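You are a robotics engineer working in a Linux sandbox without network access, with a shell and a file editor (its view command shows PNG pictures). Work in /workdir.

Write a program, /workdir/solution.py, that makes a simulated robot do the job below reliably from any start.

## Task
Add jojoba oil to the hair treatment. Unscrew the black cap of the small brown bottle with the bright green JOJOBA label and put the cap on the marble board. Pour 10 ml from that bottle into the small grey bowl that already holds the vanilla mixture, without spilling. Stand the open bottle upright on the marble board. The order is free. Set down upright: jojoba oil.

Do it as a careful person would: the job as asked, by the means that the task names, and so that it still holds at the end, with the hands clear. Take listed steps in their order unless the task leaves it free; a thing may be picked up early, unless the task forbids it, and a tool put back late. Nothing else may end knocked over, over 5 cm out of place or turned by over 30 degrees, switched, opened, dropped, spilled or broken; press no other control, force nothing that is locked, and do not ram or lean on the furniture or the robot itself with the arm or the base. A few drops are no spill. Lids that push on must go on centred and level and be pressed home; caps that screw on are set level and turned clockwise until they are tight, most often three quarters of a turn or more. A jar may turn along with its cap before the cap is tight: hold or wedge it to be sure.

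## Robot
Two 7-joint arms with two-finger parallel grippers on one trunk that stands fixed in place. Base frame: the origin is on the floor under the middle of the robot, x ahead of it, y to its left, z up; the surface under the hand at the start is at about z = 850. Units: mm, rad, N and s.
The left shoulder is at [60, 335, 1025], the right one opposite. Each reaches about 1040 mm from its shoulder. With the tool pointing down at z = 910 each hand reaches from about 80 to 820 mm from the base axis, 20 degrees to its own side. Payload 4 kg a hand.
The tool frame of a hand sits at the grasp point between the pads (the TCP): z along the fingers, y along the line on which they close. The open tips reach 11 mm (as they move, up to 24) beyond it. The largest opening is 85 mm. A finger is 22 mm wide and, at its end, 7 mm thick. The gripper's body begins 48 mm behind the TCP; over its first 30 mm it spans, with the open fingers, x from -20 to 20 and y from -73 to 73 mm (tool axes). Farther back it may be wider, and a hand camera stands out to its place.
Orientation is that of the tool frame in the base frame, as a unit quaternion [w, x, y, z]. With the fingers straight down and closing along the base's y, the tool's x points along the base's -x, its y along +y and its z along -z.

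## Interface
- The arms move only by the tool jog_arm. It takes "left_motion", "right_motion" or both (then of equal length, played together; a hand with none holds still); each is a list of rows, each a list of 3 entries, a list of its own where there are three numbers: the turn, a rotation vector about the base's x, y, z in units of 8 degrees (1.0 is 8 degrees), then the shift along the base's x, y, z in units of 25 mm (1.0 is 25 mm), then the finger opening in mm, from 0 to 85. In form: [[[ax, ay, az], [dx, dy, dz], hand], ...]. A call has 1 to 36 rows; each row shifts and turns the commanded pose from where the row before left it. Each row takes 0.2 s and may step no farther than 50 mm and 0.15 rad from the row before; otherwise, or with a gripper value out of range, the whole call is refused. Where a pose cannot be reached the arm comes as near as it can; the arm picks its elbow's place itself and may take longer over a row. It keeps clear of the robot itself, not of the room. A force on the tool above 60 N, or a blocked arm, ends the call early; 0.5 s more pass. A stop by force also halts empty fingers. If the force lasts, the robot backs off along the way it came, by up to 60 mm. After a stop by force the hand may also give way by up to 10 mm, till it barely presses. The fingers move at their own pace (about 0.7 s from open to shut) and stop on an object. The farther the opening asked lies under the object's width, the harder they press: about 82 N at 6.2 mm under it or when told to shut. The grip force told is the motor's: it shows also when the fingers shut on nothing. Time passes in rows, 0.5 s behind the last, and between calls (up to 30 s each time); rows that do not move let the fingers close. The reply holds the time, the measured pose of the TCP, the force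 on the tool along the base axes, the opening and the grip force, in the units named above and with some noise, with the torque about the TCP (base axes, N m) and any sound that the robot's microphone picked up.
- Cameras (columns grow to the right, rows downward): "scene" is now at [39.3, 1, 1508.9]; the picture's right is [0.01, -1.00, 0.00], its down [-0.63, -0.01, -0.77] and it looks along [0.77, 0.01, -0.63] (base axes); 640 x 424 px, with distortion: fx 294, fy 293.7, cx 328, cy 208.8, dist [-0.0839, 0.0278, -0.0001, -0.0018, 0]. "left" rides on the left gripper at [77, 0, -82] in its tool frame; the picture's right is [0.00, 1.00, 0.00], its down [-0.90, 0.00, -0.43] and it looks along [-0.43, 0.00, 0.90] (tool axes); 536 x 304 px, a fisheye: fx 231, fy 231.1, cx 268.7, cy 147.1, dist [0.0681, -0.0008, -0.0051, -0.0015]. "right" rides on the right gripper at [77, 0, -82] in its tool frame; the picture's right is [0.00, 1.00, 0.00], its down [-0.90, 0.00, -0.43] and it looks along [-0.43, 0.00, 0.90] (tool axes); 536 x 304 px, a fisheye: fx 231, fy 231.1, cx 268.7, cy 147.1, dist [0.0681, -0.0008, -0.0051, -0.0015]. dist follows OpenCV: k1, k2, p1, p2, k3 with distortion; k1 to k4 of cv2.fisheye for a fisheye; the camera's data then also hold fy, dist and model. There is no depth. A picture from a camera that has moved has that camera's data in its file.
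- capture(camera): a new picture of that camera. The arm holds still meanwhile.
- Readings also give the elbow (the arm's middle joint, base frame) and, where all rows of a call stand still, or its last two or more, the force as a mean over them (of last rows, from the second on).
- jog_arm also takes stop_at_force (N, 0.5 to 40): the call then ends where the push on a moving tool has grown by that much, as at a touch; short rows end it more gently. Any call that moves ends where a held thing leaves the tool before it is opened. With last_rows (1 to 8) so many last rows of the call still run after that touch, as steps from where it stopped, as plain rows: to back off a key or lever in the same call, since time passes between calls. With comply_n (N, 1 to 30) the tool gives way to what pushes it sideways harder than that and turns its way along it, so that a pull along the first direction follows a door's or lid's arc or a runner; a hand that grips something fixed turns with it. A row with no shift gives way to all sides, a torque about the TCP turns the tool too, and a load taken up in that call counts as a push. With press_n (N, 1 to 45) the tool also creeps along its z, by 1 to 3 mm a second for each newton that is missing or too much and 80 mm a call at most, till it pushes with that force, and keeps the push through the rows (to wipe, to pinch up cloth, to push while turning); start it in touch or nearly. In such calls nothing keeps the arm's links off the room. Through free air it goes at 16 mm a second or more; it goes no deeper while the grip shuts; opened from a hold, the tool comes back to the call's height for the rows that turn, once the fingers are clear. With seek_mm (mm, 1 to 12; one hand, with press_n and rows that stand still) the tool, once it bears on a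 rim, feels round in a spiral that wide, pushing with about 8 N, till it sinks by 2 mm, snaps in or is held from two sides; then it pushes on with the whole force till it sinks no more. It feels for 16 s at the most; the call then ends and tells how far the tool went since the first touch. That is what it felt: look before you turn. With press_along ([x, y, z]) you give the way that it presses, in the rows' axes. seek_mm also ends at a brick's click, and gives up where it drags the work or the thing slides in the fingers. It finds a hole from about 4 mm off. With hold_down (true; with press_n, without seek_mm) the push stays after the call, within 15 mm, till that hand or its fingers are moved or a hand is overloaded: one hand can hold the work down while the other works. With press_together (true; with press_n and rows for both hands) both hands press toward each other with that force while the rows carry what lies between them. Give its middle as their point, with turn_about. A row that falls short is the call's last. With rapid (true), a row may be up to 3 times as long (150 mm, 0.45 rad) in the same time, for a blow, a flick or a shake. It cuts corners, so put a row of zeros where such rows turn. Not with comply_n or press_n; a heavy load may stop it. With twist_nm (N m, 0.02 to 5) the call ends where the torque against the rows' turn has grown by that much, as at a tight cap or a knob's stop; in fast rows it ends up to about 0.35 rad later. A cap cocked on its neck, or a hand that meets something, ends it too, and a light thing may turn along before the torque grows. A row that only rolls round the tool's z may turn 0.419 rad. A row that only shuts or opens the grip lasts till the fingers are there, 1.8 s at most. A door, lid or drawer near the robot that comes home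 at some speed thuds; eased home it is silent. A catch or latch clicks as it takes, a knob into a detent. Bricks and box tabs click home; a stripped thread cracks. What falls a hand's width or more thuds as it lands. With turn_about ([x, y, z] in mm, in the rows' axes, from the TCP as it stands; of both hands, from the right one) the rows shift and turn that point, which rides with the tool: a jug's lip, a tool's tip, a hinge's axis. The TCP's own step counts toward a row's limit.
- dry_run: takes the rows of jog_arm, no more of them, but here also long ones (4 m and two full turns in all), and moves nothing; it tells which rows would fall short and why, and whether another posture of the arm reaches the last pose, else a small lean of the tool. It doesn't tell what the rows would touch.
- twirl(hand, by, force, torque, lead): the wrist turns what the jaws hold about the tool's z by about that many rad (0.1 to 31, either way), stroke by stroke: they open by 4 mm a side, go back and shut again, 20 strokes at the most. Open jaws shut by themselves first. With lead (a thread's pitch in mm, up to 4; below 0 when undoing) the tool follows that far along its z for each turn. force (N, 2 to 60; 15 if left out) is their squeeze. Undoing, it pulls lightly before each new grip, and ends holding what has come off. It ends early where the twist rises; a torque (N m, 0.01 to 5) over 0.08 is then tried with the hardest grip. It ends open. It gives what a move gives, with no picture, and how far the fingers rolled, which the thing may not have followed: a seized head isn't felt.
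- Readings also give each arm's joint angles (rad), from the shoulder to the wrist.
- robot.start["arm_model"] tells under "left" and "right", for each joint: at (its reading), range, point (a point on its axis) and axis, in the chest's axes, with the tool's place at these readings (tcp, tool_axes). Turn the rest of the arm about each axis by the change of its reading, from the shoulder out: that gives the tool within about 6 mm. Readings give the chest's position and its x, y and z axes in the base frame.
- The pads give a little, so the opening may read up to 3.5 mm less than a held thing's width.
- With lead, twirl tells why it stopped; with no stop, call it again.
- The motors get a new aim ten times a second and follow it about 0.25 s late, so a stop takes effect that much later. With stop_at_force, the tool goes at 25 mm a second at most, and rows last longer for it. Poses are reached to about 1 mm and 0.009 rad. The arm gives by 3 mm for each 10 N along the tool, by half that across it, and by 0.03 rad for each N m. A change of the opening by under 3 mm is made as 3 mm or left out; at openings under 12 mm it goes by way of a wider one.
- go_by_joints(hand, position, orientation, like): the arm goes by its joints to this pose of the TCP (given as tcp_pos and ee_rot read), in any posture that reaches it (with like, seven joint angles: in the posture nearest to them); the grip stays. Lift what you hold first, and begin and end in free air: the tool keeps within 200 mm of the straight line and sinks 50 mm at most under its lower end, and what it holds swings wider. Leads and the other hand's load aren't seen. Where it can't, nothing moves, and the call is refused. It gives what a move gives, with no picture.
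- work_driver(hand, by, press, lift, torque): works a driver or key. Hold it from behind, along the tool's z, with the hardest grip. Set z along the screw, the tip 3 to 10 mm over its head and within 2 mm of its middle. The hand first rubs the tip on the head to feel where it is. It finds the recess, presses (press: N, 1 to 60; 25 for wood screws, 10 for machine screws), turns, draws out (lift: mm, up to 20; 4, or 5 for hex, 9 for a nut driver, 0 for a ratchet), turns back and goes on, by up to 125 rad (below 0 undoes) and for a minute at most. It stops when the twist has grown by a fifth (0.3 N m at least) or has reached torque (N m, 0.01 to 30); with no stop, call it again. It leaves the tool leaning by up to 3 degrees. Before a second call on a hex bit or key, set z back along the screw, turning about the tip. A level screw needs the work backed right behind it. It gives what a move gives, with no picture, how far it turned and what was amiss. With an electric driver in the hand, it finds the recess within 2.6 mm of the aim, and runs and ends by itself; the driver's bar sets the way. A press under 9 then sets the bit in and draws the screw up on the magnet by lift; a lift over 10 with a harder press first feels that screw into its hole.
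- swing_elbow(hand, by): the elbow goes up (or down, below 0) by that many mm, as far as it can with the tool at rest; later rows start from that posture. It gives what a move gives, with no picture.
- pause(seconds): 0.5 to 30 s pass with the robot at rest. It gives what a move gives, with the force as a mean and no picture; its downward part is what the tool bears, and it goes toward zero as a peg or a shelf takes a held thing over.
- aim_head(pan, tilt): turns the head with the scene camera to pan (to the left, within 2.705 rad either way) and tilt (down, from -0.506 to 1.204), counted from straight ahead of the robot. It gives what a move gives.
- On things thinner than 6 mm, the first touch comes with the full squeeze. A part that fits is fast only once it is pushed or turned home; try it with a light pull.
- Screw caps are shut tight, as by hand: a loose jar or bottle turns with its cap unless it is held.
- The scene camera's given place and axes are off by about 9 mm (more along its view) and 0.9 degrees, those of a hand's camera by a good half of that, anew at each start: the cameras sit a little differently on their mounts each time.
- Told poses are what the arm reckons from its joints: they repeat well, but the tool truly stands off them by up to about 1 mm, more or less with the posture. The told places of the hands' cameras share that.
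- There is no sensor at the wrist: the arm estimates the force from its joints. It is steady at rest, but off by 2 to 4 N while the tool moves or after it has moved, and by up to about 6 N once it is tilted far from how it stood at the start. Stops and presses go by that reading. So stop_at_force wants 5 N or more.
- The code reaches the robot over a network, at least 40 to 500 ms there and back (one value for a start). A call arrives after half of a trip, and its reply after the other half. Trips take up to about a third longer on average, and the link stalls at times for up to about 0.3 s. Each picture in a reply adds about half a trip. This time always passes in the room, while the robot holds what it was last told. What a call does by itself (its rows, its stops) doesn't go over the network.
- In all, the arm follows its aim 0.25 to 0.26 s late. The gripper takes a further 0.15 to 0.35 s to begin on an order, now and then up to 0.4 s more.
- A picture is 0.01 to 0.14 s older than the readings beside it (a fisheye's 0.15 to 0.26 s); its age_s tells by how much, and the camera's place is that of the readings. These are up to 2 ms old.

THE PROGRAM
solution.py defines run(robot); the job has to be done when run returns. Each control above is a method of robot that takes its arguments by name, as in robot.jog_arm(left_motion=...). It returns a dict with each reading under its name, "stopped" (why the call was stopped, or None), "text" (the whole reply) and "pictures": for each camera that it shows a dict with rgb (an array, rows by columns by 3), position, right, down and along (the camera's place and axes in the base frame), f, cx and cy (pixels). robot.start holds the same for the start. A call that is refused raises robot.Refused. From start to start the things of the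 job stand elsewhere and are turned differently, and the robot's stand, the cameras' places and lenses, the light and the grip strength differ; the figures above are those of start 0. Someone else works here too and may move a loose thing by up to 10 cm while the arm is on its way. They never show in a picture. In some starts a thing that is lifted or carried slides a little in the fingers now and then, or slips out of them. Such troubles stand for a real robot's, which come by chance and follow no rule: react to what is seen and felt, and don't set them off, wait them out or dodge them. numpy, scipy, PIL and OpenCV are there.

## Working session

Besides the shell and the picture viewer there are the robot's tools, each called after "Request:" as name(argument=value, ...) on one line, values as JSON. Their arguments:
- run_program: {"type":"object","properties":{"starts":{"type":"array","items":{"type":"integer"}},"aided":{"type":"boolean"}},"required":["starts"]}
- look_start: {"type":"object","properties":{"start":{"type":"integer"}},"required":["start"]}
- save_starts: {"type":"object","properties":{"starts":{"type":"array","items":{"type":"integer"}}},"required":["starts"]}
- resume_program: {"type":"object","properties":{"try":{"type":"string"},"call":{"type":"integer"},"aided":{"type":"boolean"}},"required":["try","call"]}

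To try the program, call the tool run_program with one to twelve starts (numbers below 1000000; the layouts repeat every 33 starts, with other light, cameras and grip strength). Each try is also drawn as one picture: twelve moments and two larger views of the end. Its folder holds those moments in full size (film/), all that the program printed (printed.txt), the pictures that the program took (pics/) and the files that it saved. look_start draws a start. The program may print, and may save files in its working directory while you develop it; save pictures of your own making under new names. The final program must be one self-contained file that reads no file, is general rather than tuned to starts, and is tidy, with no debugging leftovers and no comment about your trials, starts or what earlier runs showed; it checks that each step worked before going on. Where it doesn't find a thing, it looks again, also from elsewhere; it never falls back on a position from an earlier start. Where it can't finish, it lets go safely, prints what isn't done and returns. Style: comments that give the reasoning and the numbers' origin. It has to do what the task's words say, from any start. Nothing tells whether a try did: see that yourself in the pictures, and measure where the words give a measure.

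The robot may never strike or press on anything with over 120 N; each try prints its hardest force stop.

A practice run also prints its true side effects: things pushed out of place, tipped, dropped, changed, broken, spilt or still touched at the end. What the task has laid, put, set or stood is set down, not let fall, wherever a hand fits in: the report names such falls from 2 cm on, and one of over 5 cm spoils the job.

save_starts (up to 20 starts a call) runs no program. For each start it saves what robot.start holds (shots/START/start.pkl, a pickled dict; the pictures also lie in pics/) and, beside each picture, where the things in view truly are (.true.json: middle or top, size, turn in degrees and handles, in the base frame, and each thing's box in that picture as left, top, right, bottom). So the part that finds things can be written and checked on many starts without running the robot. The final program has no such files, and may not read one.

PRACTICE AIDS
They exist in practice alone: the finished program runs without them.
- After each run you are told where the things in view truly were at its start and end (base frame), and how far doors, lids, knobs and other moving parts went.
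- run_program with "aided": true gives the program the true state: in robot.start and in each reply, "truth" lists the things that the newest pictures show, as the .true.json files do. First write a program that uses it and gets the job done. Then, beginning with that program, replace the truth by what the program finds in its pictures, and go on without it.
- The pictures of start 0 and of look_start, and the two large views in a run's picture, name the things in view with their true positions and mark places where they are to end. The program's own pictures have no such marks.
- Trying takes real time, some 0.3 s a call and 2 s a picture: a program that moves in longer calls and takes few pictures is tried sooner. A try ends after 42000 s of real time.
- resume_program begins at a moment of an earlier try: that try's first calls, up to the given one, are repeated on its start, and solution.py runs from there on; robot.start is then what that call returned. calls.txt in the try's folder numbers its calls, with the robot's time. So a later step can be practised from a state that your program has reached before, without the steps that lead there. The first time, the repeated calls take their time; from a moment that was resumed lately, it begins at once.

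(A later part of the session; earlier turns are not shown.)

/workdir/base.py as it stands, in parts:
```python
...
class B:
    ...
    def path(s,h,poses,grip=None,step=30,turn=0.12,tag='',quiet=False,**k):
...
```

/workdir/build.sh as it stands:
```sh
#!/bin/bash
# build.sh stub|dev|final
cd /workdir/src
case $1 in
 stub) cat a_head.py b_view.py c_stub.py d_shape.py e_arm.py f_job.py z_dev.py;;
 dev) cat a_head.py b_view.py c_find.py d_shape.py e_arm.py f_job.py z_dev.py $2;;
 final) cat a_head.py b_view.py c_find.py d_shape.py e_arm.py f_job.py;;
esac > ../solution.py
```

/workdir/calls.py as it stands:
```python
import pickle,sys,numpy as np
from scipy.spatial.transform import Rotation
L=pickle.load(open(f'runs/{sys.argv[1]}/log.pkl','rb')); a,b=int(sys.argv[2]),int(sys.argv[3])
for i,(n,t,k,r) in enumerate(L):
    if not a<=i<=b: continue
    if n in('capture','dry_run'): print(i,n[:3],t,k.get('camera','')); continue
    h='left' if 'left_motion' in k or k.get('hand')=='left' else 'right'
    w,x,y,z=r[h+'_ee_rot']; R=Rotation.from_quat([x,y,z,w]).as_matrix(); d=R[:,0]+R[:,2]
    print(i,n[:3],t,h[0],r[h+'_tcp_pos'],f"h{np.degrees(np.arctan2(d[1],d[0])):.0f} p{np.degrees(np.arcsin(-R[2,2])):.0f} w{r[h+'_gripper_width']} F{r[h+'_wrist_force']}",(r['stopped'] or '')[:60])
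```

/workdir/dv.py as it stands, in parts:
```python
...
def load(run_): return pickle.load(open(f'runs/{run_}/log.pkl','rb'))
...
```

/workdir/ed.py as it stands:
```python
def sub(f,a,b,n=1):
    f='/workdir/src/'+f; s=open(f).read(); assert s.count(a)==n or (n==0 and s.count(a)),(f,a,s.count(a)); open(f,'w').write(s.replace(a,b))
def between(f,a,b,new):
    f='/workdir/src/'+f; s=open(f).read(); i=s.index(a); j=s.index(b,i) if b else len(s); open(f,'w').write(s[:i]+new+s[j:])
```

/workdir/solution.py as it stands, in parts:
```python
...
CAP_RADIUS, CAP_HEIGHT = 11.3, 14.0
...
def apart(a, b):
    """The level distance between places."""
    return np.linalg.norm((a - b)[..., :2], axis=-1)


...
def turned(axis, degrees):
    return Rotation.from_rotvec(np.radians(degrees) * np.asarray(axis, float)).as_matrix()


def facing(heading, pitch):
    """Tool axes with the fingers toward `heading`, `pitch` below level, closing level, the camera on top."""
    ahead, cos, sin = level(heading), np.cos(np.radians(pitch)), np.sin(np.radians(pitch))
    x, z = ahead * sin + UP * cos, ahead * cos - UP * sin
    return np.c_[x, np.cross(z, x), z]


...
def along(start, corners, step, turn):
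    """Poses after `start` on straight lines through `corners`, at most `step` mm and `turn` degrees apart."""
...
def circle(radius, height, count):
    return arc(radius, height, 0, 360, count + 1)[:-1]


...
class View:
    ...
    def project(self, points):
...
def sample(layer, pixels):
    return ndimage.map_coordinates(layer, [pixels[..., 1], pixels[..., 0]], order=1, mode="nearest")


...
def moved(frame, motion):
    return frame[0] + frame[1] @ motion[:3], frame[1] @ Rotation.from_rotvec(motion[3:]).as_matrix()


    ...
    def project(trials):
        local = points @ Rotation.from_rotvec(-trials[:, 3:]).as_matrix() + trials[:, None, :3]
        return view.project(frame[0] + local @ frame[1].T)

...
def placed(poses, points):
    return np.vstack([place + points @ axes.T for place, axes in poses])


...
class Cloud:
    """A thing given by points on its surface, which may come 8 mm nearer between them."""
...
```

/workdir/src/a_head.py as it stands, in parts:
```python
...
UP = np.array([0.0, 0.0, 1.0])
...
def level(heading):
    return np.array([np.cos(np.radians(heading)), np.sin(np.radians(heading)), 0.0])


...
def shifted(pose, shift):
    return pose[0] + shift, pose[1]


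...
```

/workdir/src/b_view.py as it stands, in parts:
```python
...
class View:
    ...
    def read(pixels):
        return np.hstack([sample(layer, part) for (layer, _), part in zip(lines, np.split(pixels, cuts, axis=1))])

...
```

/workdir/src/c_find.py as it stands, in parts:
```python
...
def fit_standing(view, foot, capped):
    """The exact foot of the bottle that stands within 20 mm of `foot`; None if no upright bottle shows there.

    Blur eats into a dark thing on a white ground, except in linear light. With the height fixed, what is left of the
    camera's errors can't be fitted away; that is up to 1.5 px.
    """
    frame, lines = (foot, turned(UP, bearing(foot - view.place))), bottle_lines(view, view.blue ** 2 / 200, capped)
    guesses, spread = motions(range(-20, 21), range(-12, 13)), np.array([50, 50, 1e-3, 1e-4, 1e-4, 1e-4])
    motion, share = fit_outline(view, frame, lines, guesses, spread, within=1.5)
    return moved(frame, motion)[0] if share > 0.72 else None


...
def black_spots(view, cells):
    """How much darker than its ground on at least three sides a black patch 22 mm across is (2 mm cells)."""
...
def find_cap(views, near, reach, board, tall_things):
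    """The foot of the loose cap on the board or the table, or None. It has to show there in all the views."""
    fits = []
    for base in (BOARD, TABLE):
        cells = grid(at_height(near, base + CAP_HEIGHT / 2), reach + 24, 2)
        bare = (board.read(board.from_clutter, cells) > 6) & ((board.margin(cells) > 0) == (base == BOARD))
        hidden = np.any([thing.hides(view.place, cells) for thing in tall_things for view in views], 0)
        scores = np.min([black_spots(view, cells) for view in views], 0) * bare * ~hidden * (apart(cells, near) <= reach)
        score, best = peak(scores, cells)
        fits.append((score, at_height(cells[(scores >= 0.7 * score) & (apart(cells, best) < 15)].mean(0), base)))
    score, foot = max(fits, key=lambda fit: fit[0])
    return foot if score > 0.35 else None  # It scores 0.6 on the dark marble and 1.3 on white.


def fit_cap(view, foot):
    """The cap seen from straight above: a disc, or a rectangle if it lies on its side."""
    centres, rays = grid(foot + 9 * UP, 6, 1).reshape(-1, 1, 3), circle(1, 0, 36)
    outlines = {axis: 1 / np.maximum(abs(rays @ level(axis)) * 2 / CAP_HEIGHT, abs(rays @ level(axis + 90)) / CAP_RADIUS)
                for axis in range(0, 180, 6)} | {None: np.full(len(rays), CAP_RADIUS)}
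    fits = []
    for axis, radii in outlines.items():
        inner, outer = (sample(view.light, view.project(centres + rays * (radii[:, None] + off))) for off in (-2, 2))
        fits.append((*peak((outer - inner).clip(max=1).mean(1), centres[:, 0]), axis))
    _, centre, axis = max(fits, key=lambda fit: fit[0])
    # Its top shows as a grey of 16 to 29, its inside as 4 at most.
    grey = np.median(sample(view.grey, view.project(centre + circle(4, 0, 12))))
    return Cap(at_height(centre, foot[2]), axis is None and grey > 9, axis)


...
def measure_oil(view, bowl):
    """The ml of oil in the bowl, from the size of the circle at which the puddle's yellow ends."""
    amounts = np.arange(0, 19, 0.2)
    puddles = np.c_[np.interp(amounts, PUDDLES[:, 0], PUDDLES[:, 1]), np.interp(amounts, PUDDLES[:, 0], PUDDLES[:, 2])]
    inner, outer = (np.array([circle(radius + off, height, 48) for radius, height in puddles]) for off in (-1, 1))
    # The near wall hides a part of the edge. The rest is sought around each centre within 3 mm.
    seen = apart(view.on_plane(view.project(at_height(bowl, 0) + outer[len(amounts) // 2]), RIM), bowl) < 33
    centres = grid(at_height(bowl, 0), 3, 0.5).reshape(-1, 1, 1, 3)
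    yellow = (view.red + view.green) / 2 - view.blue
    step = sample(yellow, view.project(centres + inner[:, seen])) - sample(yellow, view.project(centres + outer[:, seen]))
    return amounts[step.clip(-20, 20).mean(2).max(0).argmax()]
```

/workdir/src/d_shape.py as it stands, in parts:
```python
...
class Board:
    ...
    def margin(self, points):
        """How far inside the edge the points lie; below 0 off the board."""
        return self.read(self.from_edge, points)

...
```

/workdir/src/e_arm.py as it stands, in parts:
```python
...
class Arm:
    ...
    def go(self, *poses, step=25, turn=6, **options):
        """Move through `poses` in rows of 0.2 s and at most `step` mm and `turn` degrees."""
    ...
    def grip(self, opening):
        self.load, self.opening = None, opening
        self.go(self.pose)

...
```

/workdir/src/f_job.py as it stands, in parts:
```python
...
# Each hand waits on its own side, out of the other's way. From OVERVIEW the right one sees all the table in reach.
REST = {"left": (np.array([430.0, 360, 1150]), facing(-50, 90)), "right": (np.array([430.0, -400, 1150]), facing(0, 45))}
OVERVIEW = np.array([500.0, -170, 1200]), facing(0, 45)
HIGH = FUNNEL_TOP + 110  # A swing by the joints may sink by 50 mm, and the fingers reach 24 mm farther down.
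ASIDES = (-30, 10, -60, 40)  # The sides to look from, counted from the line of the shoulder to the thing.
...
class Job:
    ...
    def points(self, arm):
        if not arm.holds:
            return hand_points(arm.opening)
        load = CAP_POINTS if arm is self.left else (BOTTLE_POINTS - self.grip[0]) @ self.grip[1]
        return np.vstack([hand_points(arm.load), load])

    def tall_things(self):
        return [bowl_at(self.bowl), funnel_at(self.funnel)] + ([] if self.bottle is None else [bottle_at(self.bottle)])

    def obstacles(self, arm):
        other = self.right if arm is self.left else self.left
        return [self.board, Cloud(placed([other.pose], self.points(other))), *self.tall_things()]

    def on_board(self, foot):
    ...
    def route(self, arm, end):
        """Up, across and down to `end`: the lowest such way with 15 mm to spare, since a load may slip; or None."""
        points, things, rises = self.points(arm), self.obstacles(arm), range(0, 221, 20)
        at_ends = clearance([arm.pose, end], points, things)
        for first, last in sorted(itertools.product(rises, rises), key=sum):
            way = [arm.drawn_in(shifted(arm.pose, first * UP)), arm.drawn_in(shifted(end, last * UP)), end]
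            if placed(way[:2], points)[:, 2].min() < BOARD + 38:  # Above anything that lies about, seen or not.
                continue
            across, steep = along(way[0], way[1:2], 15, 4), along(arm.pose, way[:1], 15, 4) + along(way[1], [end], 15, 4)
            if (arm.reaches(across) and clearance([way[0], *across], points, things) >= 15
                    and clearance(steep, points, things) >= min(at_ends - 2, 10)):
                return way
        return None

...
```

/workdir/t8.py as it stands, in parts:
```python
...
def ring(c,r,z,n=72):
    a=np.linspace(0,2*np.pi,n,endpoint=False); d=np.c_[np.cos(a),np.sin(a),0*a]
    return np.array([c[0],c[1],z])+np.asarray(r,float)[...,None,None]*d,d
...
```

```bash
cd /workdir && cat > src/x_false.py <<'E'

_call, _N = Arm.call, [0]
def _fake(s, control, **k):
    out = _call(s, control, **k)
    if control == "twirl":
        _N[0] += 1
        if _N[0] == 2:      # still threaded, held 5 mm higher
            s.opening = 34; s.go(shifted(s.pose, 5 * UP)); s.grip(17); return "come off"
        if _N[0] == 3:      # fingers shut above the cap: it is gone from them
            s.opening = 34; s.go(shifted(s.pose, 20 * UP)); s.grip(17); return "come off"
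    return out
Arm.call = _fake
E
./build.sh dev x_false.py
```

```text
(no output)
```

Request:
run_program(starts=[81])

```text
start 81: the program ran to its end; ended at 302 s after 114 calls; force stops 0; side effects: none; picture: runs/026_start81/film.png
truly, at the start (base frame, mm): jojoba oil bottle middle [600.0, 30.0, 891.0], turned -90.0 degrees; marble board middle [637.0, -171.0, 859.0], turned -7.0 degrees; small mixing bowl middle [636.0, -224.0, 886.0], turned -7.0 degrees; bottle cap middle [600.0, 30.0, 928.0], turned -90.0 degrees; funnel middle [732.0, -275.0, 963.0], turned -17.0 degrees
truly, at the end (base frame, mm): jojoba oil bottle middle [575.0, -125.0, 909.0], turned -84.0 degrees; marble board middle [637.0, -171.0, 859.0], turned -7.0 degrees; small mixing bowl middle [636.0, -224.0, 886.0], turned -7.0 degrees; funnel middle [732.0, -275.0, 963.0], turned -17.0 degrees; cobalt dropper bottle middle [727.0, -273.0, 907.0], turned -7.0 degrees; bottle cap middle [775.0, 290.0, 940.0], turned -72.0 degrees; vanilla extract bottle middle [775.0, 290.0, 897.0], turned -72.0 degrees; bottle cap middle [795.0, 465.0, 925.0], turned -65.0 degrees; right table drawer middle [608.0, -500.0, 751.0], slid to 0.0 (shut 0.0, open 320.0)
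truly, parts that move: left bulb wall of the serum bottle slides from 0 (shut) to 4 (open) mm: -0 at the start, -0 to -0 on the way, -0 at the end; right bulb wall of the blue bottle slides from 0 (shut) to 4 (open) mm: -0 at the start, -0 to -0 on the way, -0 at the end; left table drawer slides from 0 (shut) to 320 (open) mm: 0 at the start, 0 to 0 on the way, 0 at the end; right bulb wall of the serum bottle slides from 0 (shut) to 4 (open) mm: -0 at the start, -0 to -0 on the way, -0 at the end; right table drawer slides from 0 (shut) to 320 (open) mm: 0 at the start, 0 to 0 on the way, 0 at the end
unscrew: what the left hand held has slipped out
pour: the cap has stayed on the bottle
The puddle shows 10.0 ml of oil.
All is done.
oil [0.4, 10.0] end 89.2 regrips 0 dry 0 refused 0 pitches [90]
```

```bash
cd /workdir && python calls.py 026_start81 19 56 | cut -c1-190
```

```text
19 twi unscrew>_fake l [599.8, 29.0, 944.6] h54 p90 w34.1 F[0.2, 0.1, -1.1] 
20 jog unscrew>_fake l [599.8, 29.0, 944.6] h54 p90 w34.3 F[0.2, 0.4, -1.2] 
21 jog unscrew>_fake l [599.5, 28.6, 944.7] h-46 p90 w34.3 F[-0.4, -0.1, -2.1] 
22 twi unscrew>_fake l [599.7, 29.6, 945.0] h54 p90 w34.1 F[-0.4, -0.4, -2.6] 
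23 jog unscrew>_fake>_fake l [599.5, 29.6, 950.2] h54 p90 w34.1 F[-0.7, -0.3, -3.6] 
24 jog unscrew>_fake>_fake l [599.7, 29.6, 949.9] h54 p90 w22.4 F[-0.8, -0.7, -3.4] 
25 jog unscrew>lift_cap>_fake l [600.3, 29.4, 957.3] h54 p90 w22.4 F[-0.7, 0.4, -2.9] stopped in row 6 (left hand): the force on the tool changed 
26 jog unscrew>lift_cap>_fake l [599.8, 29.3, 954.2] h54 p90 w22.4 F[-0.5, 0.8, 5.3] 
27 jog unscrew>_fake l [599.3, 30.1, 949.5] h54 p90 w34.3 F[-1.1, -1.2, -1.2] 
28 jog unscrew>_fake l [599.2, 29.6, 949.2] h-46 p90 w34.3 F[0.1, 0.0, -1.0] 
29 twi unscrew>_fake l [599.8, 28.7, 951.0] h54 p90 w32.8 F[1.0, 0.5, -1.0] 
30 jog unscrew>_fake>_fake l [598.9, 28.4, 970.9] h54 p90 w32.8 F[-0.6, -0.1, -2.9] 
31 jog unscrew>_fake>_fake l [599.5, 28.4, 971.2] h54 p90 w16.9 F[0.0, 0.8, 0.3] 
32 jog unscrew>lift_cap>_fake l [599.8, 28.7, 1006.0] h54 p90 w16.9 F[-0.7, 0.7, -1.3] 
33 jog withdraw>_fake l [599.1, 28.6, 1005.4] h54 p90 w49.7 F[0.0, 0.6, -1.7] 
34 jog withdraw>rise>_fake l [599.6, 28.8, 1065.7] h54 p90 w49.7 F[-0.6, 0.3, -1.2] 
35 jog withdraw>rise>_fake l [587.2, 34.8, 1110.8] h54 p90 w49.7 F[0.5, 0.1, -0.6] 
36 jog withdraw>rise>_fake l [587.1, 34.7, 1109.9] h54 p90 w85.3 F[0.5, 0.4, -0.5] 
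37 go_ withdraw>look_down_on_cap>_fake l [599.9, 28.2, 1110.4] h-30 p48 w85.3 F[1.7, 1.2, -2.1] 
38 cap withdraw>look_down_on_cap left
39 go_ withdraw>_fake l [429.8, 360.4, 1149.9] h-50 p90 w85.3 F[-0.4, -1.2, -2.1] 
40 cap pour>watch_bottle right
41 go_ withdraw>_fake l [430.0, 360.2, 1149.8] h-50 p90 w85.3 F[-0.4, -0.9, -2.0] 
42 jog unscrew>_fake l [602.0, 32.2, 1060.4] h-46 p90 w40.8 F[0.3, -0.1, -1.5] 
43 jog unscrew>_fake l [601.7, 30.0, 954.3] h-46 p90 w40.8 F[0.1, 0.0, -2.4] 
44 twi unscrew>_fake l [601.4, 29.3, 955.7] h54 p90 w32.8 F[0.8, 0.2, -0.5] 
45 jog unscrew>_fake l [601.4, 29.3, 955.8] h54 p90 w32.8 F[1.1, 0.3, -0.6] 
46 jog unscrew>_fake l [601.5, 28.8, 954.9] h-46 p90 w32.8 F[-0.5, -0.9, -2.2] 
47 twi unscrew>_fake l [601.2, 28.9, 961.7] h54 p90 w22.4 F[0.9, -1.1, -1.8] it has come off its thread and is still held
48 jog unscrew>lift_cap>_fake l [601.2, 28.6, 996.8] h54 p90 w22.4 F[0.7, -0.2, -2.4] 
49 jog unscrew>_fake l [601.2, 29.5, 996.2] h-46 p90 w22.4 F[0.5, -0.2, -2.0] 
50 dry put_cap>choose 
51 jog put_cap>_fake l [607.1, -79.8, 933.9] h-37 p90 w22.4 F[0.1, 0.1, -2.4] 
52 jog put_cap>touch_down>_fake l [605.8, -78.8, 913.7] h-37 p90 w22.4 F[1.0, -1.4, -1.4] 
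53 jog put_cap>touch_down>_fake l [605.7, -78.7, 892.2] h-37 p90 w22.4 F[-0.2, -0.2, 1.2] stopped in row 27 (left hand): the force on the tool changed
54 jog put_cap>_fake l [605.7, -78.8, 892.2] h-37 p90 w43.9 F[0.1, -0.8, 0.6] 
55 jog put_cap>withdraw>_fake l [605.7, -78.8, 892.2] h-37 p90 w72.0 F[-0.1, -0.8, 0.7] 
56 jog put_cap>withdraw>rise>_fake l [605.2, -78.0, 952.7] h-37 p90 w72.0 F[-0.8, 0.7, -1.4] 
```

```bash
cd /workdir && cat > t58.py <<'E'
import pickle,glob,numpy as np
out=[]
for d in sorted(glob.glob('runs/0[12]*_*')):
    try: L=pickle.load(open(d+'/log.pkl','rb'))
    except Exception: continue
    tw=[l for l in L if l[0]=='twirl']
    if tw:
        p=np.array(tw[0][3]['left_tcp_pos'][:2]); off=(p-(0,30)+25)%50-25
        out.append((round(float(np.hypot(*off)),1),d[5:]))
print(len(out),sorted(out)[-5:])
E
python t58.py
cat > src/x_moved.py <<'E'

_rng = np.random.default_rng()
_survey, _locate, _DONE = Job.survey, Job.locate_bottle, set()
def survey(s):
    _survey(s)
    if "bowl" not in _DONE:
        _DONE.add("bowl")
        for _ in range(200):
            off = _rng.uniform(50, 100) * level(_rng.uniform(0, 360))
            if s.board.margin(s.bowl + off) > 35 and s.board.read(s.board.from_clutter, s.bowl + off) > 25: break
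        print("bowl believed off by", off.round()); s.bowl = s.bowl + off
def locate_bottle(s):
    _locate(s)
    if "bottle" not in _DONE:
        _DONE.add("bottle"); off = _rng.uniform(30, 100) * level(_rng.uniform(0, 360))
        print("bottle believed off by", off.round()); s.bottle = s.bottle + off; s.right.clue = s.right.clue + off
Job.survey, Job.locate_bottle = survey, locate_bottle
E
./build.sh dev x_moved.py
```

```text
59 [(1.7, '022_start64'), (1.8, '014_start48'), (2.2, '012_start8'), (2.2, '023_start67'), (2.9, '023_start69')]
```

Request:
run_program(starts=[0,1,2,3,4,5])

```text
start 0: the program ran to its end; ended at 273 s after 109 calls; force stops 0; side effects: none; picture: runs/027_start0/film.png
truly, at the start (base frame, mm): jojoba oil bottle middle [500.0, 130.0, 891.0], turned -90.0 degrees; marble board middle [781.0, -185.0, 859.0], turned -102.0 degrees; small mixing bowl middle [728.0, -178.0, 886.0], turned -102.0 degrees; bottle cap middle [500.0, 130.0, 928.0], turned -90.0 degrees; bottle cap middle [675.0, 390.0, 940.0], turned -72.0 degrees; funnel middle [668.0, -269.0, 963.0], turned -113.0 degrees; left table drawer middle [509.0, 300.0, 751.0], slid to 0.0 (shut 0.0, open 320.0); vanilla extract bottle middle [675.0, 390.0, 897.0], turned -72.0 degrees; cobalt dropper bottle middle [670.0, -264.0, 907.0], turned -102.0 degrees
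truly, at the end (base frame, mm): jojoba oil bottle middle [886.0, -164.0, 909.0], turned -141.0 degrees; marble board middle [781.0, -185.0, 859.0], turned -102.0 degrees; small mixing bowl middle [728.0, -178.0, 886.0], turned -102.0 degrees; bottle cap middle [675.0, 390.0, 940.0], turned -72.0 degrees; funnel middle [668.0, -269.0, 963.0], turned -113.0 degrees; vanilla extract bottle middle [675.0, 390.0, 897.0], turned -72.0 degrees; cobalt dropper bottle middle [670.0, -264.0, 907.0], turned -102.0 degrees; teaspoon measure middle [658.0, -485.0, 852.0], turned -8.0 degrees; left bulb wall of the blue bottle middle [694.0, -344.0, 884.0], slid to -0.0 (shut 0.0, open 4.0); right bulb wall of the blue bottle middle [694.0, -339.0, 884.0], slid to -0.0 (shut 0.0, open 4.0); half-teaspoon measure middle [654.0, -537.0, 852.0], turned -2.0 degrees; bottle cap middle [730.0, 480.0, 925.0], turned -78.0 degrees; bottle cap middle [695.0, 565.0, 925.0], turned -65.0 degrees; right table drawer middle [508.0, -400.0, 751.0], slid to 0.0 (shut 0.0, open 320.0); left table drawer middle [509.0, 300.0, 751.0], slid to 0.0 (shut 0.0, open 320.0); dropper middle [743.0, -345.0, 876.0], turned -94.0 degrees
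truly, parts that move: left table drawer slides from 0 (shut) to 320 (open) mm: 0 at the start, 0 to 0 on the way, 0 at the end; left bulb wall of the serum bottle slides from 0 (shut) to 4 (open) mm: -0 at the start, -0 to -0 on the way, -0 at the end; right bulb wall of the serum bottle slides from 0 (shut) to 4 (open) mm: -0 at the start, -0 to -0 on the way, -0 at the end; right bulb wall of the blue bottle slides from 0 (shut) to 4 (open) mm: -0 at the start, -0 to -0 on the way, -0 at the end; left bulb wall of the blue bottle slides from 0 (shut) to 4 (open) mm: -0 at the start, -0 to -0 on the way, -0 at the end; right table drawer slides from 0 (shut) to 320 (open) mm: 0 at the start, 0 to 0 on the way, 0 at the end
bowl believed off by [ 98. -16.   0.]
bottle believed off by [-99. -12.   0.]
take_bottle: the bottle is no longer at its place
The puddle shows 10.6 ml of oil.
All is done.
oil [0.4, 10.6] end 89.2 regrips 0 dry 0 refused 0 pitches [62]

start 1: the program ran to its end; ended at 262 s after 108 calls; force stops 0; side effects: none; picture: runs/027_start1/film.png
truly, at the start (base frame, mm): jojoba oil bottle middle [600.0, 80.0, 891.0], turned -90.0 degrees; marble board middle [636.0, -248.0, 859.0], turned 22.0 degrees; small mixing bowl middle [659.0, -296.0, 886.0], turned 22.0 degrees; bottle cap middle [600.0, 80.0, 928.0], turned -90.0 degrees; funnel middle [768.0, -295.0, 963.0], turned 11.0 degrees; tablespoon measure middle [732.0, -209.0, 871.0], turned 138.0 degrees
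truly, at the end (base frame, mm): jojoba oil bottle middle [571.0, -216.0, 909.0], turned -124.0 degrees; marble board middle [636.0, -248.0, 859.0], turned 22.0 degrees; small mixing bowl middle [659.0, -296.0, 886.0], turned 22.0 degrees; funnel middle [768.0, -295.0, 963.0], turned 11.0 degrees; bottle cap middle [599.0, -172.0, 875.0], turned -48.0 degrees; bottle cap middle [775.0, 340.0, 940.0], turned -72.0 degrees; cobalt dropper bottle middle [763.0, -296.0, 907.0], turned 22.0 degrees; vanilla extract bottle middle [775.0, 340.0, 897.0], turned -72.0 degrees; right table drawer middle [608.0, -450.0, 751.0], slid to 0.0 (shut 0.0, open 320.0); left bulb wall of the serum bottle middle [741.0, 613.0, 948.0], slid to -0.0 (shut 0.0, open 4.0)
truly, parts that move: left bulb wall of the serum bottle slides from 0 (shut) to 4 (open) mm: -0 at the start, -0 to -0 on the way, -0 at the end; right bulb wall of the serum bottle slides from 0 (shut) to 4 (open) mm: -0 at the start, -0 to -0 on the way, -0 at the end; right bulb wall of the blue bottle slides from 0 (shut) to 4 (open) mm: -0 at the start, -0 to -0 on the way, -0 at the end; left table drawer slides from 0 (shut) to 320 (open) mm: 0 at the start, 0 to 0 on the way, 0 at the end; right table drawer slides from 0 (shut) to 320 (open) mm: 0 at the start, 0 to 0 on the way, 0 at the end
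bowl believed off by [-55.  35.   0.]
bottle believed off by [  3. -71.   0.]
take_bottle: the bottle is no longer at its place
The puddle shows 9.6 ml of oil.
All is done.
oil [0.0, 9.6] end 88.6 regrips 1 dry 0 refused 0 pitches [80]

start 2: the program ran to its end; ended at 330 s after 128 calls; force stops 0; side effects: none; picture: runs/027_start2/film.png
truly, at the start (base frame, mm): jojoba oil bottle middle [550.0, 30.0, 891.0], turned -90.0 degrees; marble board middle [643.0, -261.0, 859.0], turned 91.0 degrees; small mixing bowl middle [697.0, -256.0, 886.0], turned 91.0 degrees; bottle cap middle [550.0, 30.0, 928.0], turned -90.0 degrees; bottle cap middle [725.0, 290.0, 940.0], turned -72.0 degrees; left table drawer middle [559.0, 200.0, 751.0], slid to 0.0 (shut 0.0, open 320.0); dropper middle [643.0, -98.0, 876.0], turned 100.0 degrees; vanilla extract bottle middle [725.0, 290.0, 897.0], turned -72.0 degrees; funnel middle [734.0, -154.0, 963.0], turned 81.0 degrees; tablespoon measure middle [641.0, -157.0, 871.0], turned -153.0 degrees
truly, at the end (base frame, mm): jojoba oil bottle middle [619.0, -330.0, 909.0], turned -107.0 degrees; marble board middle [643.0, -261.0, 859.0], turned 91.0 degrees; small mixing bowl middle [697.0, -256.0, 886.0], turned 91.0 degrees; bottle cap middle [588.0, -273.0, 875.0], turned -50.0 degrees; bottle cap middle [725.0, 290.0, 940.0], turned -72.0 degrees; left bulb wall of the serum bottle middle [691.0, 562.0, 948.0], slid to -0.0 (shut 0.0, open 4.0); right bulb wall of the serum bottle middle [689.0, 567.0, 948.0], slid to -0.0 (shut 0.0, open 4.0); bottle cap middle [745.0, 465.0, 925.0], turned -65.0 degrees; vanilla extract bottle middle [725.0, 290.0, 897.0], turned -72.0 degrees;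 dropper middle [690.0, 565.0, 898.0], turned -70.0 degrees; bottle cap middle [780.0, 380.0, 925.0], turned -78.0 degrees; funnel middle [734.0, -154.0, 963.0], turned 81.0 degrees; hair oil bottle middle [690.0, 565.0, 889.0], turned -70.0 degrees; peppermint oil bottle middle [745.0, 465.0, 889.0], turned -65.0 degrees; tablespoon measure middle [641.0, -157.0, 871.0], turned -153.0 degrees; right table drawer middle [558.0, -500.0, 751.0], slid to 0.0 (shut 0.0, open 320.0)
truly, parts that move: left table drawer slides from 0 (shut) to 320 (open) mm: 0 at the start, 0 to 0 on the way, 0 at the end; left bulb wall of the serum bottle slides from 0 (shut) to 4 (open) mm: -0 at the start, -0 to -0 on the way, -0 at the end; right bulb wall of the serum bottle slides from 0 (shut) to 4 (open) mm: -0 at the start, -0 to -0 on the way, -0 at the end; right bulb wall of the blue bottle slides from 0 (shut) to 4 (open) mm: -0 at the start, -0 to -0 on the way, -0 at the end; left bulb wall of the blue bottle slides from 0 (shut) to 4 (open) mm: -0 at the start, -0 to -0 on the way, -0 at the end; right table drawer slides from 0 (shut) to 320 (open) mm: 0 at the start, 0 to 0 on the way, 0 at the end
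bowl believed off by [-48. -49.   0.]
bottle believed off by [ 82. -41.   0.]
take_bottle: the bottle is no longer at its place
pour: what the right hand held has slipped out
The puddle shows 10.2 ml of oil.
All is done.
oil [0.0, 10.2] end 88.6 regrips 1 dry 0 refused 0 pitches [70]

start 3: the program ran to its end; ended at 260 s after 111 calls; force stops 0; side effects: none; picture: runs/027_start3/film.png
truly, at the start (base frame, mm): jojoba oil bottle middle [500.0, 80.0, 891.0], turned -90.0 degrees; marble board middle [769.0, -269.0, 859.0], turned -13.0 degrees; small mixing bowl middle [761.0, -322.0, 886.0], turned -13.0 degrees; bottle cap middle [500.0, 80.0, 928.0], turned -90.0 degrees; bottle cap middle [675.0, 340.0, 940.0], turned -72.0 degrees; vanilla extract bottle middle [675.0, 340.0, 897.0], turned -72.0 degrees; left table drawer middle [509.0, 250.0, 751.0], slid to 0.0 (shut 0.0, open 320.0); bottle cap middle [730.0, 430.0, 925.0], turned -78.0 degrees
truly, at the end (base frame, mm): jojoba oil bottle middle [752.0, -212.0, 909.0], turned -96.0 degrees; marble board middle [769.0, -269.0, 859.0], turned -13.0 degrees; small mixing bowl middle [761.0, -322.0, 886.0], turned -13.0 degrees; bottle cap middle [675.0, 340.0, 940.0], turned -72.0 degrees; vanilla extract bottle middle [675.0, 340.0, 897.0], turned -72.0 degrees; bottle cap middle [695.0, 515.0, 925.0], turned -65.0 degrees; bottle cap middle [730.0, 430.0, 925.0], turned -78.0 degrees; left bulb wall of the serum bottle middle [641.0, 612.0, 948.0], slid to -0.0 (shut 0.0, open 4.0); right bulb wall of the serum bottle middle [639.0, 617.0, 948.0], slid to -0.0 (shut 0.0, open 4.0); teaspoon measure middle [658.0, -535.0, 852.0], turned -8.0 degrees; peppermint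 oil bottle middle [695.0, 515.0, 889.0], turned -65.0 degrees; rosemary oil bottle middle [730.0, 430.0, 889.0], turned -78.0 degrees; dropper middle [640.0, 615.0, 898.0], turned -70.0 degrees; right table drawer middle [508.0, -450.0, 751.0], slid to 0.0 (shut 0.0, open 320.0); half-teaspoon measure middle [654.0, -587.0, 852.0], turned -2.0 degrees; left table drawer middle [509.0, 250.0, 751.0], slid to 0.0 (shut 0.0, open 320.0)
truly, parts that move: left table drawer slides from 0 (shut) to 320 (open) mm: 0 at the start, 0 to 0 on the way, 0 at the end; left bulb wall of the serum bottle slides from 0 (shut) to 4 (open) mm: -0 at the start, -0 to -0 on the way, -0 at the end; right table drawer slides from 0 (shut) to 320 (open) mm: 0 at the start, 0 to 0 on the way, 0 at the end; right bulb wall of the serum bottle slides from 0 (shut) to 4 (open) mm: -0 at the start, -0 to -0 on the way, -0 at the end; right bulb wall of the blue bottle slides from 0 (shut) to 4 (open) mm: -0 at the start, -0 to -0 on the way, -0 at the end
bowl believed off by [-24.  86.   0.]
bottle believed off by [-79.  38.   0.]
take_bottle: the bottle is no longer at its place
The puddle shows 11.0 ml of oil.
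All is done.
oil [0.6, 11.0] end 90.0 regrips 3 dry 0 refused 0 pitches [62]

start 4: the program ran to its end; ended at 266 s after 112 calls; force stops 0; side effects: none; picture: runs/027_start4/film.png
truly, at the start (base frame, mm): jojoba oil bottle middle [550.0, 30.0, 891.0], turned -90.0 degrees; marble board middle [673.0, -316.0, 859.0], turned 23.0 degrees; small mixing bowl middle [698.0, -363.0, 886.0], turned 23.0 degrees; bottle cap middle [550.0, 30.0, 928.0], turned -90.0 degrees
truly, at the end (base frame, mm): jojoba oil bottle middle [616.0, -294.0, 909.0], turned -124.0 degrees; marble board middle [673.0, -316.0, 859.0], turned 23.0 degrees; small mixing bowl middle [698.0, -363.0, 886.0], turned 23.0 degrees; bottle cap middle [725.0, 290.0, 940.0], turned -72.0 degrees; bottle cap middle [635.0, -241.0, 875.0], turned -46.0 degrees; bottle cap middle [745.0, 465.0, 925.0], turned -65.0 degrees; vanilla extract bottle middle [725.0, 290.0, 897.0], turned -72.0 degrees; dropper middle [690.0, 565.0, 898.0], turned -70.0 degrees; funnel middle [807.0, -358.0, 963.0], turned 13.0 degrees; bottle cap middle [780.0, 380.0, 925.0], turned -78.0 degrees; hair oil bottle middle [690.0, 565.0, 889.0], turned -70.0 degrees; peppermint oil bottle middle [745.0, 465.0, 889.0], turned -65.0 degrees; right table drawer middle [558.0, -500.0, 751.0], slid to 0.0 (shut 0.0, open 320.0); teaspoon measure middle [708.0, -585.0, 852.0], turned -8.0 degrees; rosemary oil bottle middle [780.0, 380.0, 889.0], turned -78.0 degrees; left table drawer middle [559.0, 200.0, 751.0], slid to 0.0 (shut 0.0, open 320.0)
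truly, parts that move: left bulb wall of the serum bottle slides from 0 (shut) to 4 (open) mm: -0 at the start, -0 to -0 on the way, -0 at the end; left table drawer slides from 0 (shut) to 320 (open) mm: 0 at the start, 0 to 0 on the way, 0 at the end; right table drawer slides from 0 (shut) to 320 (open) mm: 0 at the start, 0 to 0 on the way, 0 at the end; right bulb wall of the serum bottle slides from 0 (shut) to 4 (open) mm: -0 at the start, -0 to -0 on the way, -0 at the end; right bulb wall of the blue bottle slides from 0 (shut) to 4 (open) mm: -0 at the start, -0 to -0 on the way, -0 at the end
bowl believed off by [44. 57.  0.]
bottle believed off by [98. -4.  0.]
take_bottle: the bottle is no longer at its place
The puddle shows 11.0 ml of oil.
All is done.
oil [0.0, 11.0] end 89.6 regrips 0 dry 0 refused 0 pitches [70]

start 5: the program ran to its end; ended at 271 s after 110 calls; force stops 0; side effects: none; picture: runs/027_start5/film.png
truly, at the start (base frame, mm): jojoba oil bottle middle [500.0, 80.0, 891.0], turned -90.0 degrees; marble board middle [621.0, -217.0, 859.0], turned 101.0 degrees; small mixing bowl middle [672.0, -202.0, 886.0], turned 101.0 degrees; bottle cap middle [500.0, 80.0, 928.0], turned -90.0 degrees; funnel middle [690.0, -94.0, 963.0], turned 91.0 degrees; tablespoon measure middle [599.0, -114.0, 871.0], turned -142.0 degrees; dropper middle [590.0, -56.0, 876.0], turned 110.0 degrees
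truly, at the end (base frame, mm): jojoba oil bottle middle [594.0, -289.0, 909.0], turned -116.0 degrees; marble board middle [621.0, -217.0, 859.0], turned 101.0 degrees; small mixing bowl middle [672.0, -202.0, 886.0], turned 101.0 degrees; bottle cap middle [675.0, 340.0, 940.0], turned -72.0 degrees; bottle cap middle [547.0, -223.0, 875.0], turned -62.0 degrees; vanilla extract bottle middle [675.0, 340.0, 897.0], turned -72.0 degrees; bottle cap middle [695.0, 515.0, 925.0], turned -65.0 degrees; bottle cap middle [730.0, 430.0, 925.0], turned -78.0 degrees; left bulb wall of the serum bottle middle [641.0, 612.0, 948.0], slid to -0.0 (shut 0.0, open 4.0); teaspoon measure middle [658.0, -535.0, 852.0], turned -8.0 degrees; peppermint oil bottle middle [695.0, 515.0, 889.0], turned -65.0 degrees; rosemary oil bottle middle [730.0, 430.0, 889.0], turned -78.0 degrees; dropper middle [640.0, 615.0, 898.0], turned -70.0 degrees; right table drawer middle [508.0, -450.0, 751.0], slid to 0.0 (shut 0.0, open 320.0); half-teaspoon measure middle [654.0, -587.0, 852.0], turned -2.0 degrees; left table drawer middle [509.0, 250.0, 751.0], slid to 0.0 (shut 0.0, open 320.0)
truly, parts that move: left bulb wall of the serum bottle slides from 0 (shut) to 4 (open) mm: -0 at the start, -0 to -0 on the way, -0 at the end; right bulb wall of the serum bottle slides from 0 (shut) to 4 (open) mm: -0 at the start, -0 to -0 on the way, -0 at the end; left table drawer slides from 0 (shut) to 320 (open) mm: 0 at the start, 0 to 0 on the way, 0 at the end; right bulb wall of the blue bottle slides from 0 (shut) to 4 (open) mm: -0 at the start, -0 to -0 on the way, -0 at the end; left bulb wall of the blue bottle slides from 0 (shut) to 4 (open) mm: -0 at the start, -0 to -0 on the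 way, -0 at the end; right table drawer slides from 0 (shut) to 320 (open) mm: 0 at the start, 0 to 0 on the way, 0 at the end
bowl believed off by [-37.  53.   0.]
bottle believed off by [-94.  23.   0.]
take_bottle: the bottle is no longer at its place
The puddle shows 9.2 ml of oil.
All is done.
oil [0.0, 9.2] end 89.6 regrips 1 dry 0 refused 0 pitches [80]
```

```bash
cd /workdir && python calls.py 027_start2 50 92 | cut -c1-200; python - <<'E'
import pickle
L=pickle.load(open('/workdir/runs/027_start2/log.pkl','rb'))
for i,l in enumerate(L):
    if l[0]=='jog_arm' and 'left the' in (l[3]['stopped'] or ''): print(i,l[3]['text'][:1200]); print(len(l[2]['right_motion']), l[2]['right_motion'][0])
E
```

```text
50 jog put_cap>withdraw l [582.1, -265.5, 895.9] h-49 p70 w72.4 F[1.7, 1.5, 0.5] 
51 jog put_cap>withdraw>rise l [581.2, -265.0, 956.4] h-49 p70 w72.4 F[2.5, 0.8, 1.0] 
52 jog put_cap>withdraw>rise l [534.8, -212.0, 1109.6] h-49 p70 w72.4 F[1.2, 0.9, 2.4] 
53 jog put_cap>withdraw>rise l [535.1, -211.9, 1109.4] h-49 p70 w85.2 F[1.1, 0.5, 2.5] 
54 go_ put_cap>withdraw>look_down_on_cap l [584.9, -269.3, 1110.3] h-49 p48 w85.2 F[1.3, 1.4, 1.4] 
55 cap put_cap>withdraw>look_down_on_cap left
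56 go_ put_cap>withdraw l [429.4, 359.8, 1149.8] h-50 p90 w85.2 F[1.7, -0.1, 1.4] 
57 cap pour>watch_bottle right
58 dry pour>choose 
59 jog pour r [544.5, 28.3, 950.7] h6 p20 w0.0 F[-2.5, 1.6, 0.7] stopped in row 6 (right hand): the held thing left the tool;
60 go_ withdraw l [429.8, 360.1, 1149.7] h-50 p90 w85.2 F[2.0, 0.4, 1.4] 
61 jog withdraw r [544.5, 28.3, 950.7] h6 p20 w50.4 F[-2.4, 1.6, 0.7] 
62 jog withdraw>rise r [543.9, 28.7, 1011.0] h6 p20 w50.4 F[0.6, 0.9, 2.4] 
63 jog withdraw>rise r [544.2, 28.5, 1110.3] h7 p20 w50.4 F[-1.5, 0.4, 2.0] 
64 jog withdraw>rise r [544.2, 28.6, 1110.1] h6 p20 w85.2 F[-1.8, 0.3, 2.0] 
65 go_ withdraw r [429.5, -400.4, 1150.0] h0 p45 w85.2 F[0.1, 0.9, 0.8] 
66 go_ locate_bottle>locate_bottle>view_of r [304.6, 0.0, 1107.7] h7 p44 w85.2 F[1.0, 0.5, 1.7] 
67 cap locate_bottle>locate_bottle>view_of right
68 go_ take_bottle r [461.4, 23.3, 1086.2] h7 p20 w85.2 F[-1.4, -0.2, 3.3] 
69 dry take_bottle 
70 jog take_bottle r [480.4, 26.2, 977.0] h6 p20 w85.2 F[-0.9, 0.1, 2.6] 
71 cap take_bottle right
72 jog take_bottle r [479.2, 27.3, 907.1] h7 p20 w85.2 F[0.6, -0.2, 2.3] 
73 cap take_bottle right
74 jog take_bottle r [548.6, 34.2, 886.8] h7 p20 w85.2 F[-1.0, 0.0, 1.6] 
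75 jog take_bottle r [549.0, 33.7, 886.8] h7 p20 w31.6 F[-1.8, 0.5, 0.2] 
76 cap take_bottle right
77 cap pour>watch_bottle right
78 dry pour>choose 
79 jog pour r [548.9, 33.4, 947.2] h7 p20 w31.6 F[-1.2, 0.3, 1.6] 
80 jog pour r [702.3, -274.6, 948.3] h53 p20 w31.6 F[-0.9, 1.3, 0.8] 
81 cap pour>watch_bottle right
82 jog pour>sight_bowl>tilt_to r [715.2, -298.3, 944.6] h63 p32 w31.6 F[-2.4, 0.4, 1.3] 
83 cap pour>sight_bowl>tilt_to>watch_bottle right
84 jog pour>dose>tilt_to r [718.1, -305.7, 943.1] h62 p31 w31.6 F[-1.2, 2.5, 2.4] 
85 cap pour>dose>tilt_to>watch_bottle right
86 jog pour>dose>tilt_to r [718.8, -306.4, 943.5] h62 p30 w31.6 F[-1.4, 0.0, 0.3] 
87 cap pour>dose>tilt_to>watch_bottle right
88 jog pour>dose>tilt_to r [719.0, -306.9, 943.2] h61 p29 w31.6 F[-2.1, 0.0, 1.7] 
89 cap pour>dose>tilt_to>watch_bottle right
90 jog pour>dose>tilt_to r [719.4, -307.5, 943.7] h60 p29 w31.6 F[-0.7, 1.1, 1.1] 
91 cap pour>dose>tilt_to>watch_bottle right
92 jog pour>dose>tilt_to r [718.7, -307.6, 943.1] h60 p28 w31.6 F[-0.9, 1.0, 0.6] 
59 clock: 175.9
left_tcp_pos: [429.8, 360.1, 1149.7]
left_ee_rot: [-0.001, 0.906, -0.423, -0.001]
left_wrist_force: [1.9, 0.2, 1.3]
left_wrist_torque: [-0.12, 0.28, 0.04]
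left_gripper_width: 85.2
left_grasp_force: 0.1
left_joint angles: [-0.093, 0.136, -0.014, 1.379, 0.005, 1.627, 0.953]
left_elbow: [117.0, 340.9, 1441.8]
right_tcp_pos: [544.5, 28.3, 950.7]
right_ee_rot: [-0.033, 0.82, 0.046, 0.57]
right_wrist_force: [-2.5, 1.6, 0.7]
right_wrist_torque: [-0.19, -0.28, -0.34]
right_gripper_width: 0.0
right_grasp_force: 31.5
right_joint angles: [0.981, 0.686, -0.061, 2.086, -1.066, -1.04, 0.365]
right_elbow: [212.2, -112.1, 1350.9]
right joints allow a turn about the tool's z of: [4.189, -3.142]
chest position: [0.0, -0.1, 1024.9]
chest axes: [[1.0, 0.0, 0.0], [0.0, 1.0, 0.0], [0.0, 0.0, 1.0]]
head pan, tilt: [-0.314, 0.829]
stopped in row 6 (right hand): the held thing left the tool; the commanded pose is now the measured one
6 [[0.0, 0.0, 0.0], [0.0, 0.0, 0.4], 0.0]
```

```bash
cd /workdir && cat > tmp/e.py <<'E'
from ed import *
sub('c_find.py','''        scores = np.min([black_spots(view, cells) for view in views], 0) * bare * ~hidden * (apart(cells, near) <= reach)
''','''        possible = bare & ~hidden & (apart(cells, near) <= reach)
        scores = np.min([black_spots(view, cells) for view in views], 0) * possible
''')
sub('c_find.py','''    outlines = {axis: 1 / np.maximum(abs(rays @ level(axis)) * 2 / CAP_HEIGHT, abs(rays @ level(axis + 90)) / CAP_RADIUS)
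                for axis in range(0, 180, 6)} | {None: np.full(len(rays), CAP_RADIUS)}
''','''    halves = np.array([CAP_HEIGHT / 2, CAP_RADIUS])
    outlines = {axis: 1 / (abs(rays @ turned(UP, axis))[:, :2] / halves).max(1) for axis in range(0, 180, 6)}
    outlines[None] = np.full(len(rays), CAP_RADIUS)
''')
sub('c_find.py','''    step = sample(yellow, view.project(centres + inner[:, seen])) - sample(yellow, view.project(centres + outer[:, seen]))
    return amounts[step.clip(-20, 20).mean(2).max(0).argmax()]''','''    inside, outside = (sample(yellow, view.project(centres + ring[:, seen])) for ring in (inner, outer))
    return amounts[(inside - outside).clip(-20, 20).mean(2).max(0).argmax()]''')
sub('f_job.py','''REST = {"left": (np.array([430.0, 360, 1150]), facing(-50, 90)), "right": (np.array([430.0, -400, 1150]), facing(0, 45))}
''','''REST = {"left": (np.array([430.0, 360, 1150]), facing(-50, 90)),
        "right": (np.array([430.0, -400, 1150]), facing(0, 45))}
''')
sub('f_job.py','''            across, steep = along(way[0], way[1:2], 15, 4), along(arm.pose, way[:1], 15, 4) + along(way[1], [end], 15, 4)
''','''            across = along(way[0], way[1:2], 15, 4)
            steep = along(arm.pose, way[:1], 15, 4) + along(way[1], [end], 15, 4)
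''')
sub('f_job.py','''        return [self.board, Cloud(placed([other.pose], self.points(other))), *self.tall_things()]
''','''        known = [] if self.board is None else [self.board, *self.tall_things()]
        return [Cloud(placed([other.pose], self.points(other))), *known]
''')
sub('c_find.py','''    return moved(frame, motion)[0] if share > 0.72 else None
''','''    return moved(frame, motion)[0] if share > 0.72 else None  # Other bottles share up to 0.7 of the outline.
''')
E
PYTHONPATH=. python tmp/e.py && ./build.sh dev && awk 'length > 120 {print FILENAME": "FNR": "length}' src/[a-f]_*.py; python - <<'E'
import numpy as np, sys
sys.path.insert(0,'/workdir')
from solution import *
rays=circle(1,0,36); halves=np.array([CAP_HEIGHT/2,CAP_RADIUS])
print(max(abs(1/(abs(rays@turned(UP,a))[:,:2]/halves).max(1)-1/np.maximum(abs(rays@level(a))*2/CAP_HEIGHT,abs(rays@level(a+90))/CAP_RADIUS)).max() for a in range(0,180,6)))
E
```

```text
7.105427357601002e-15
```

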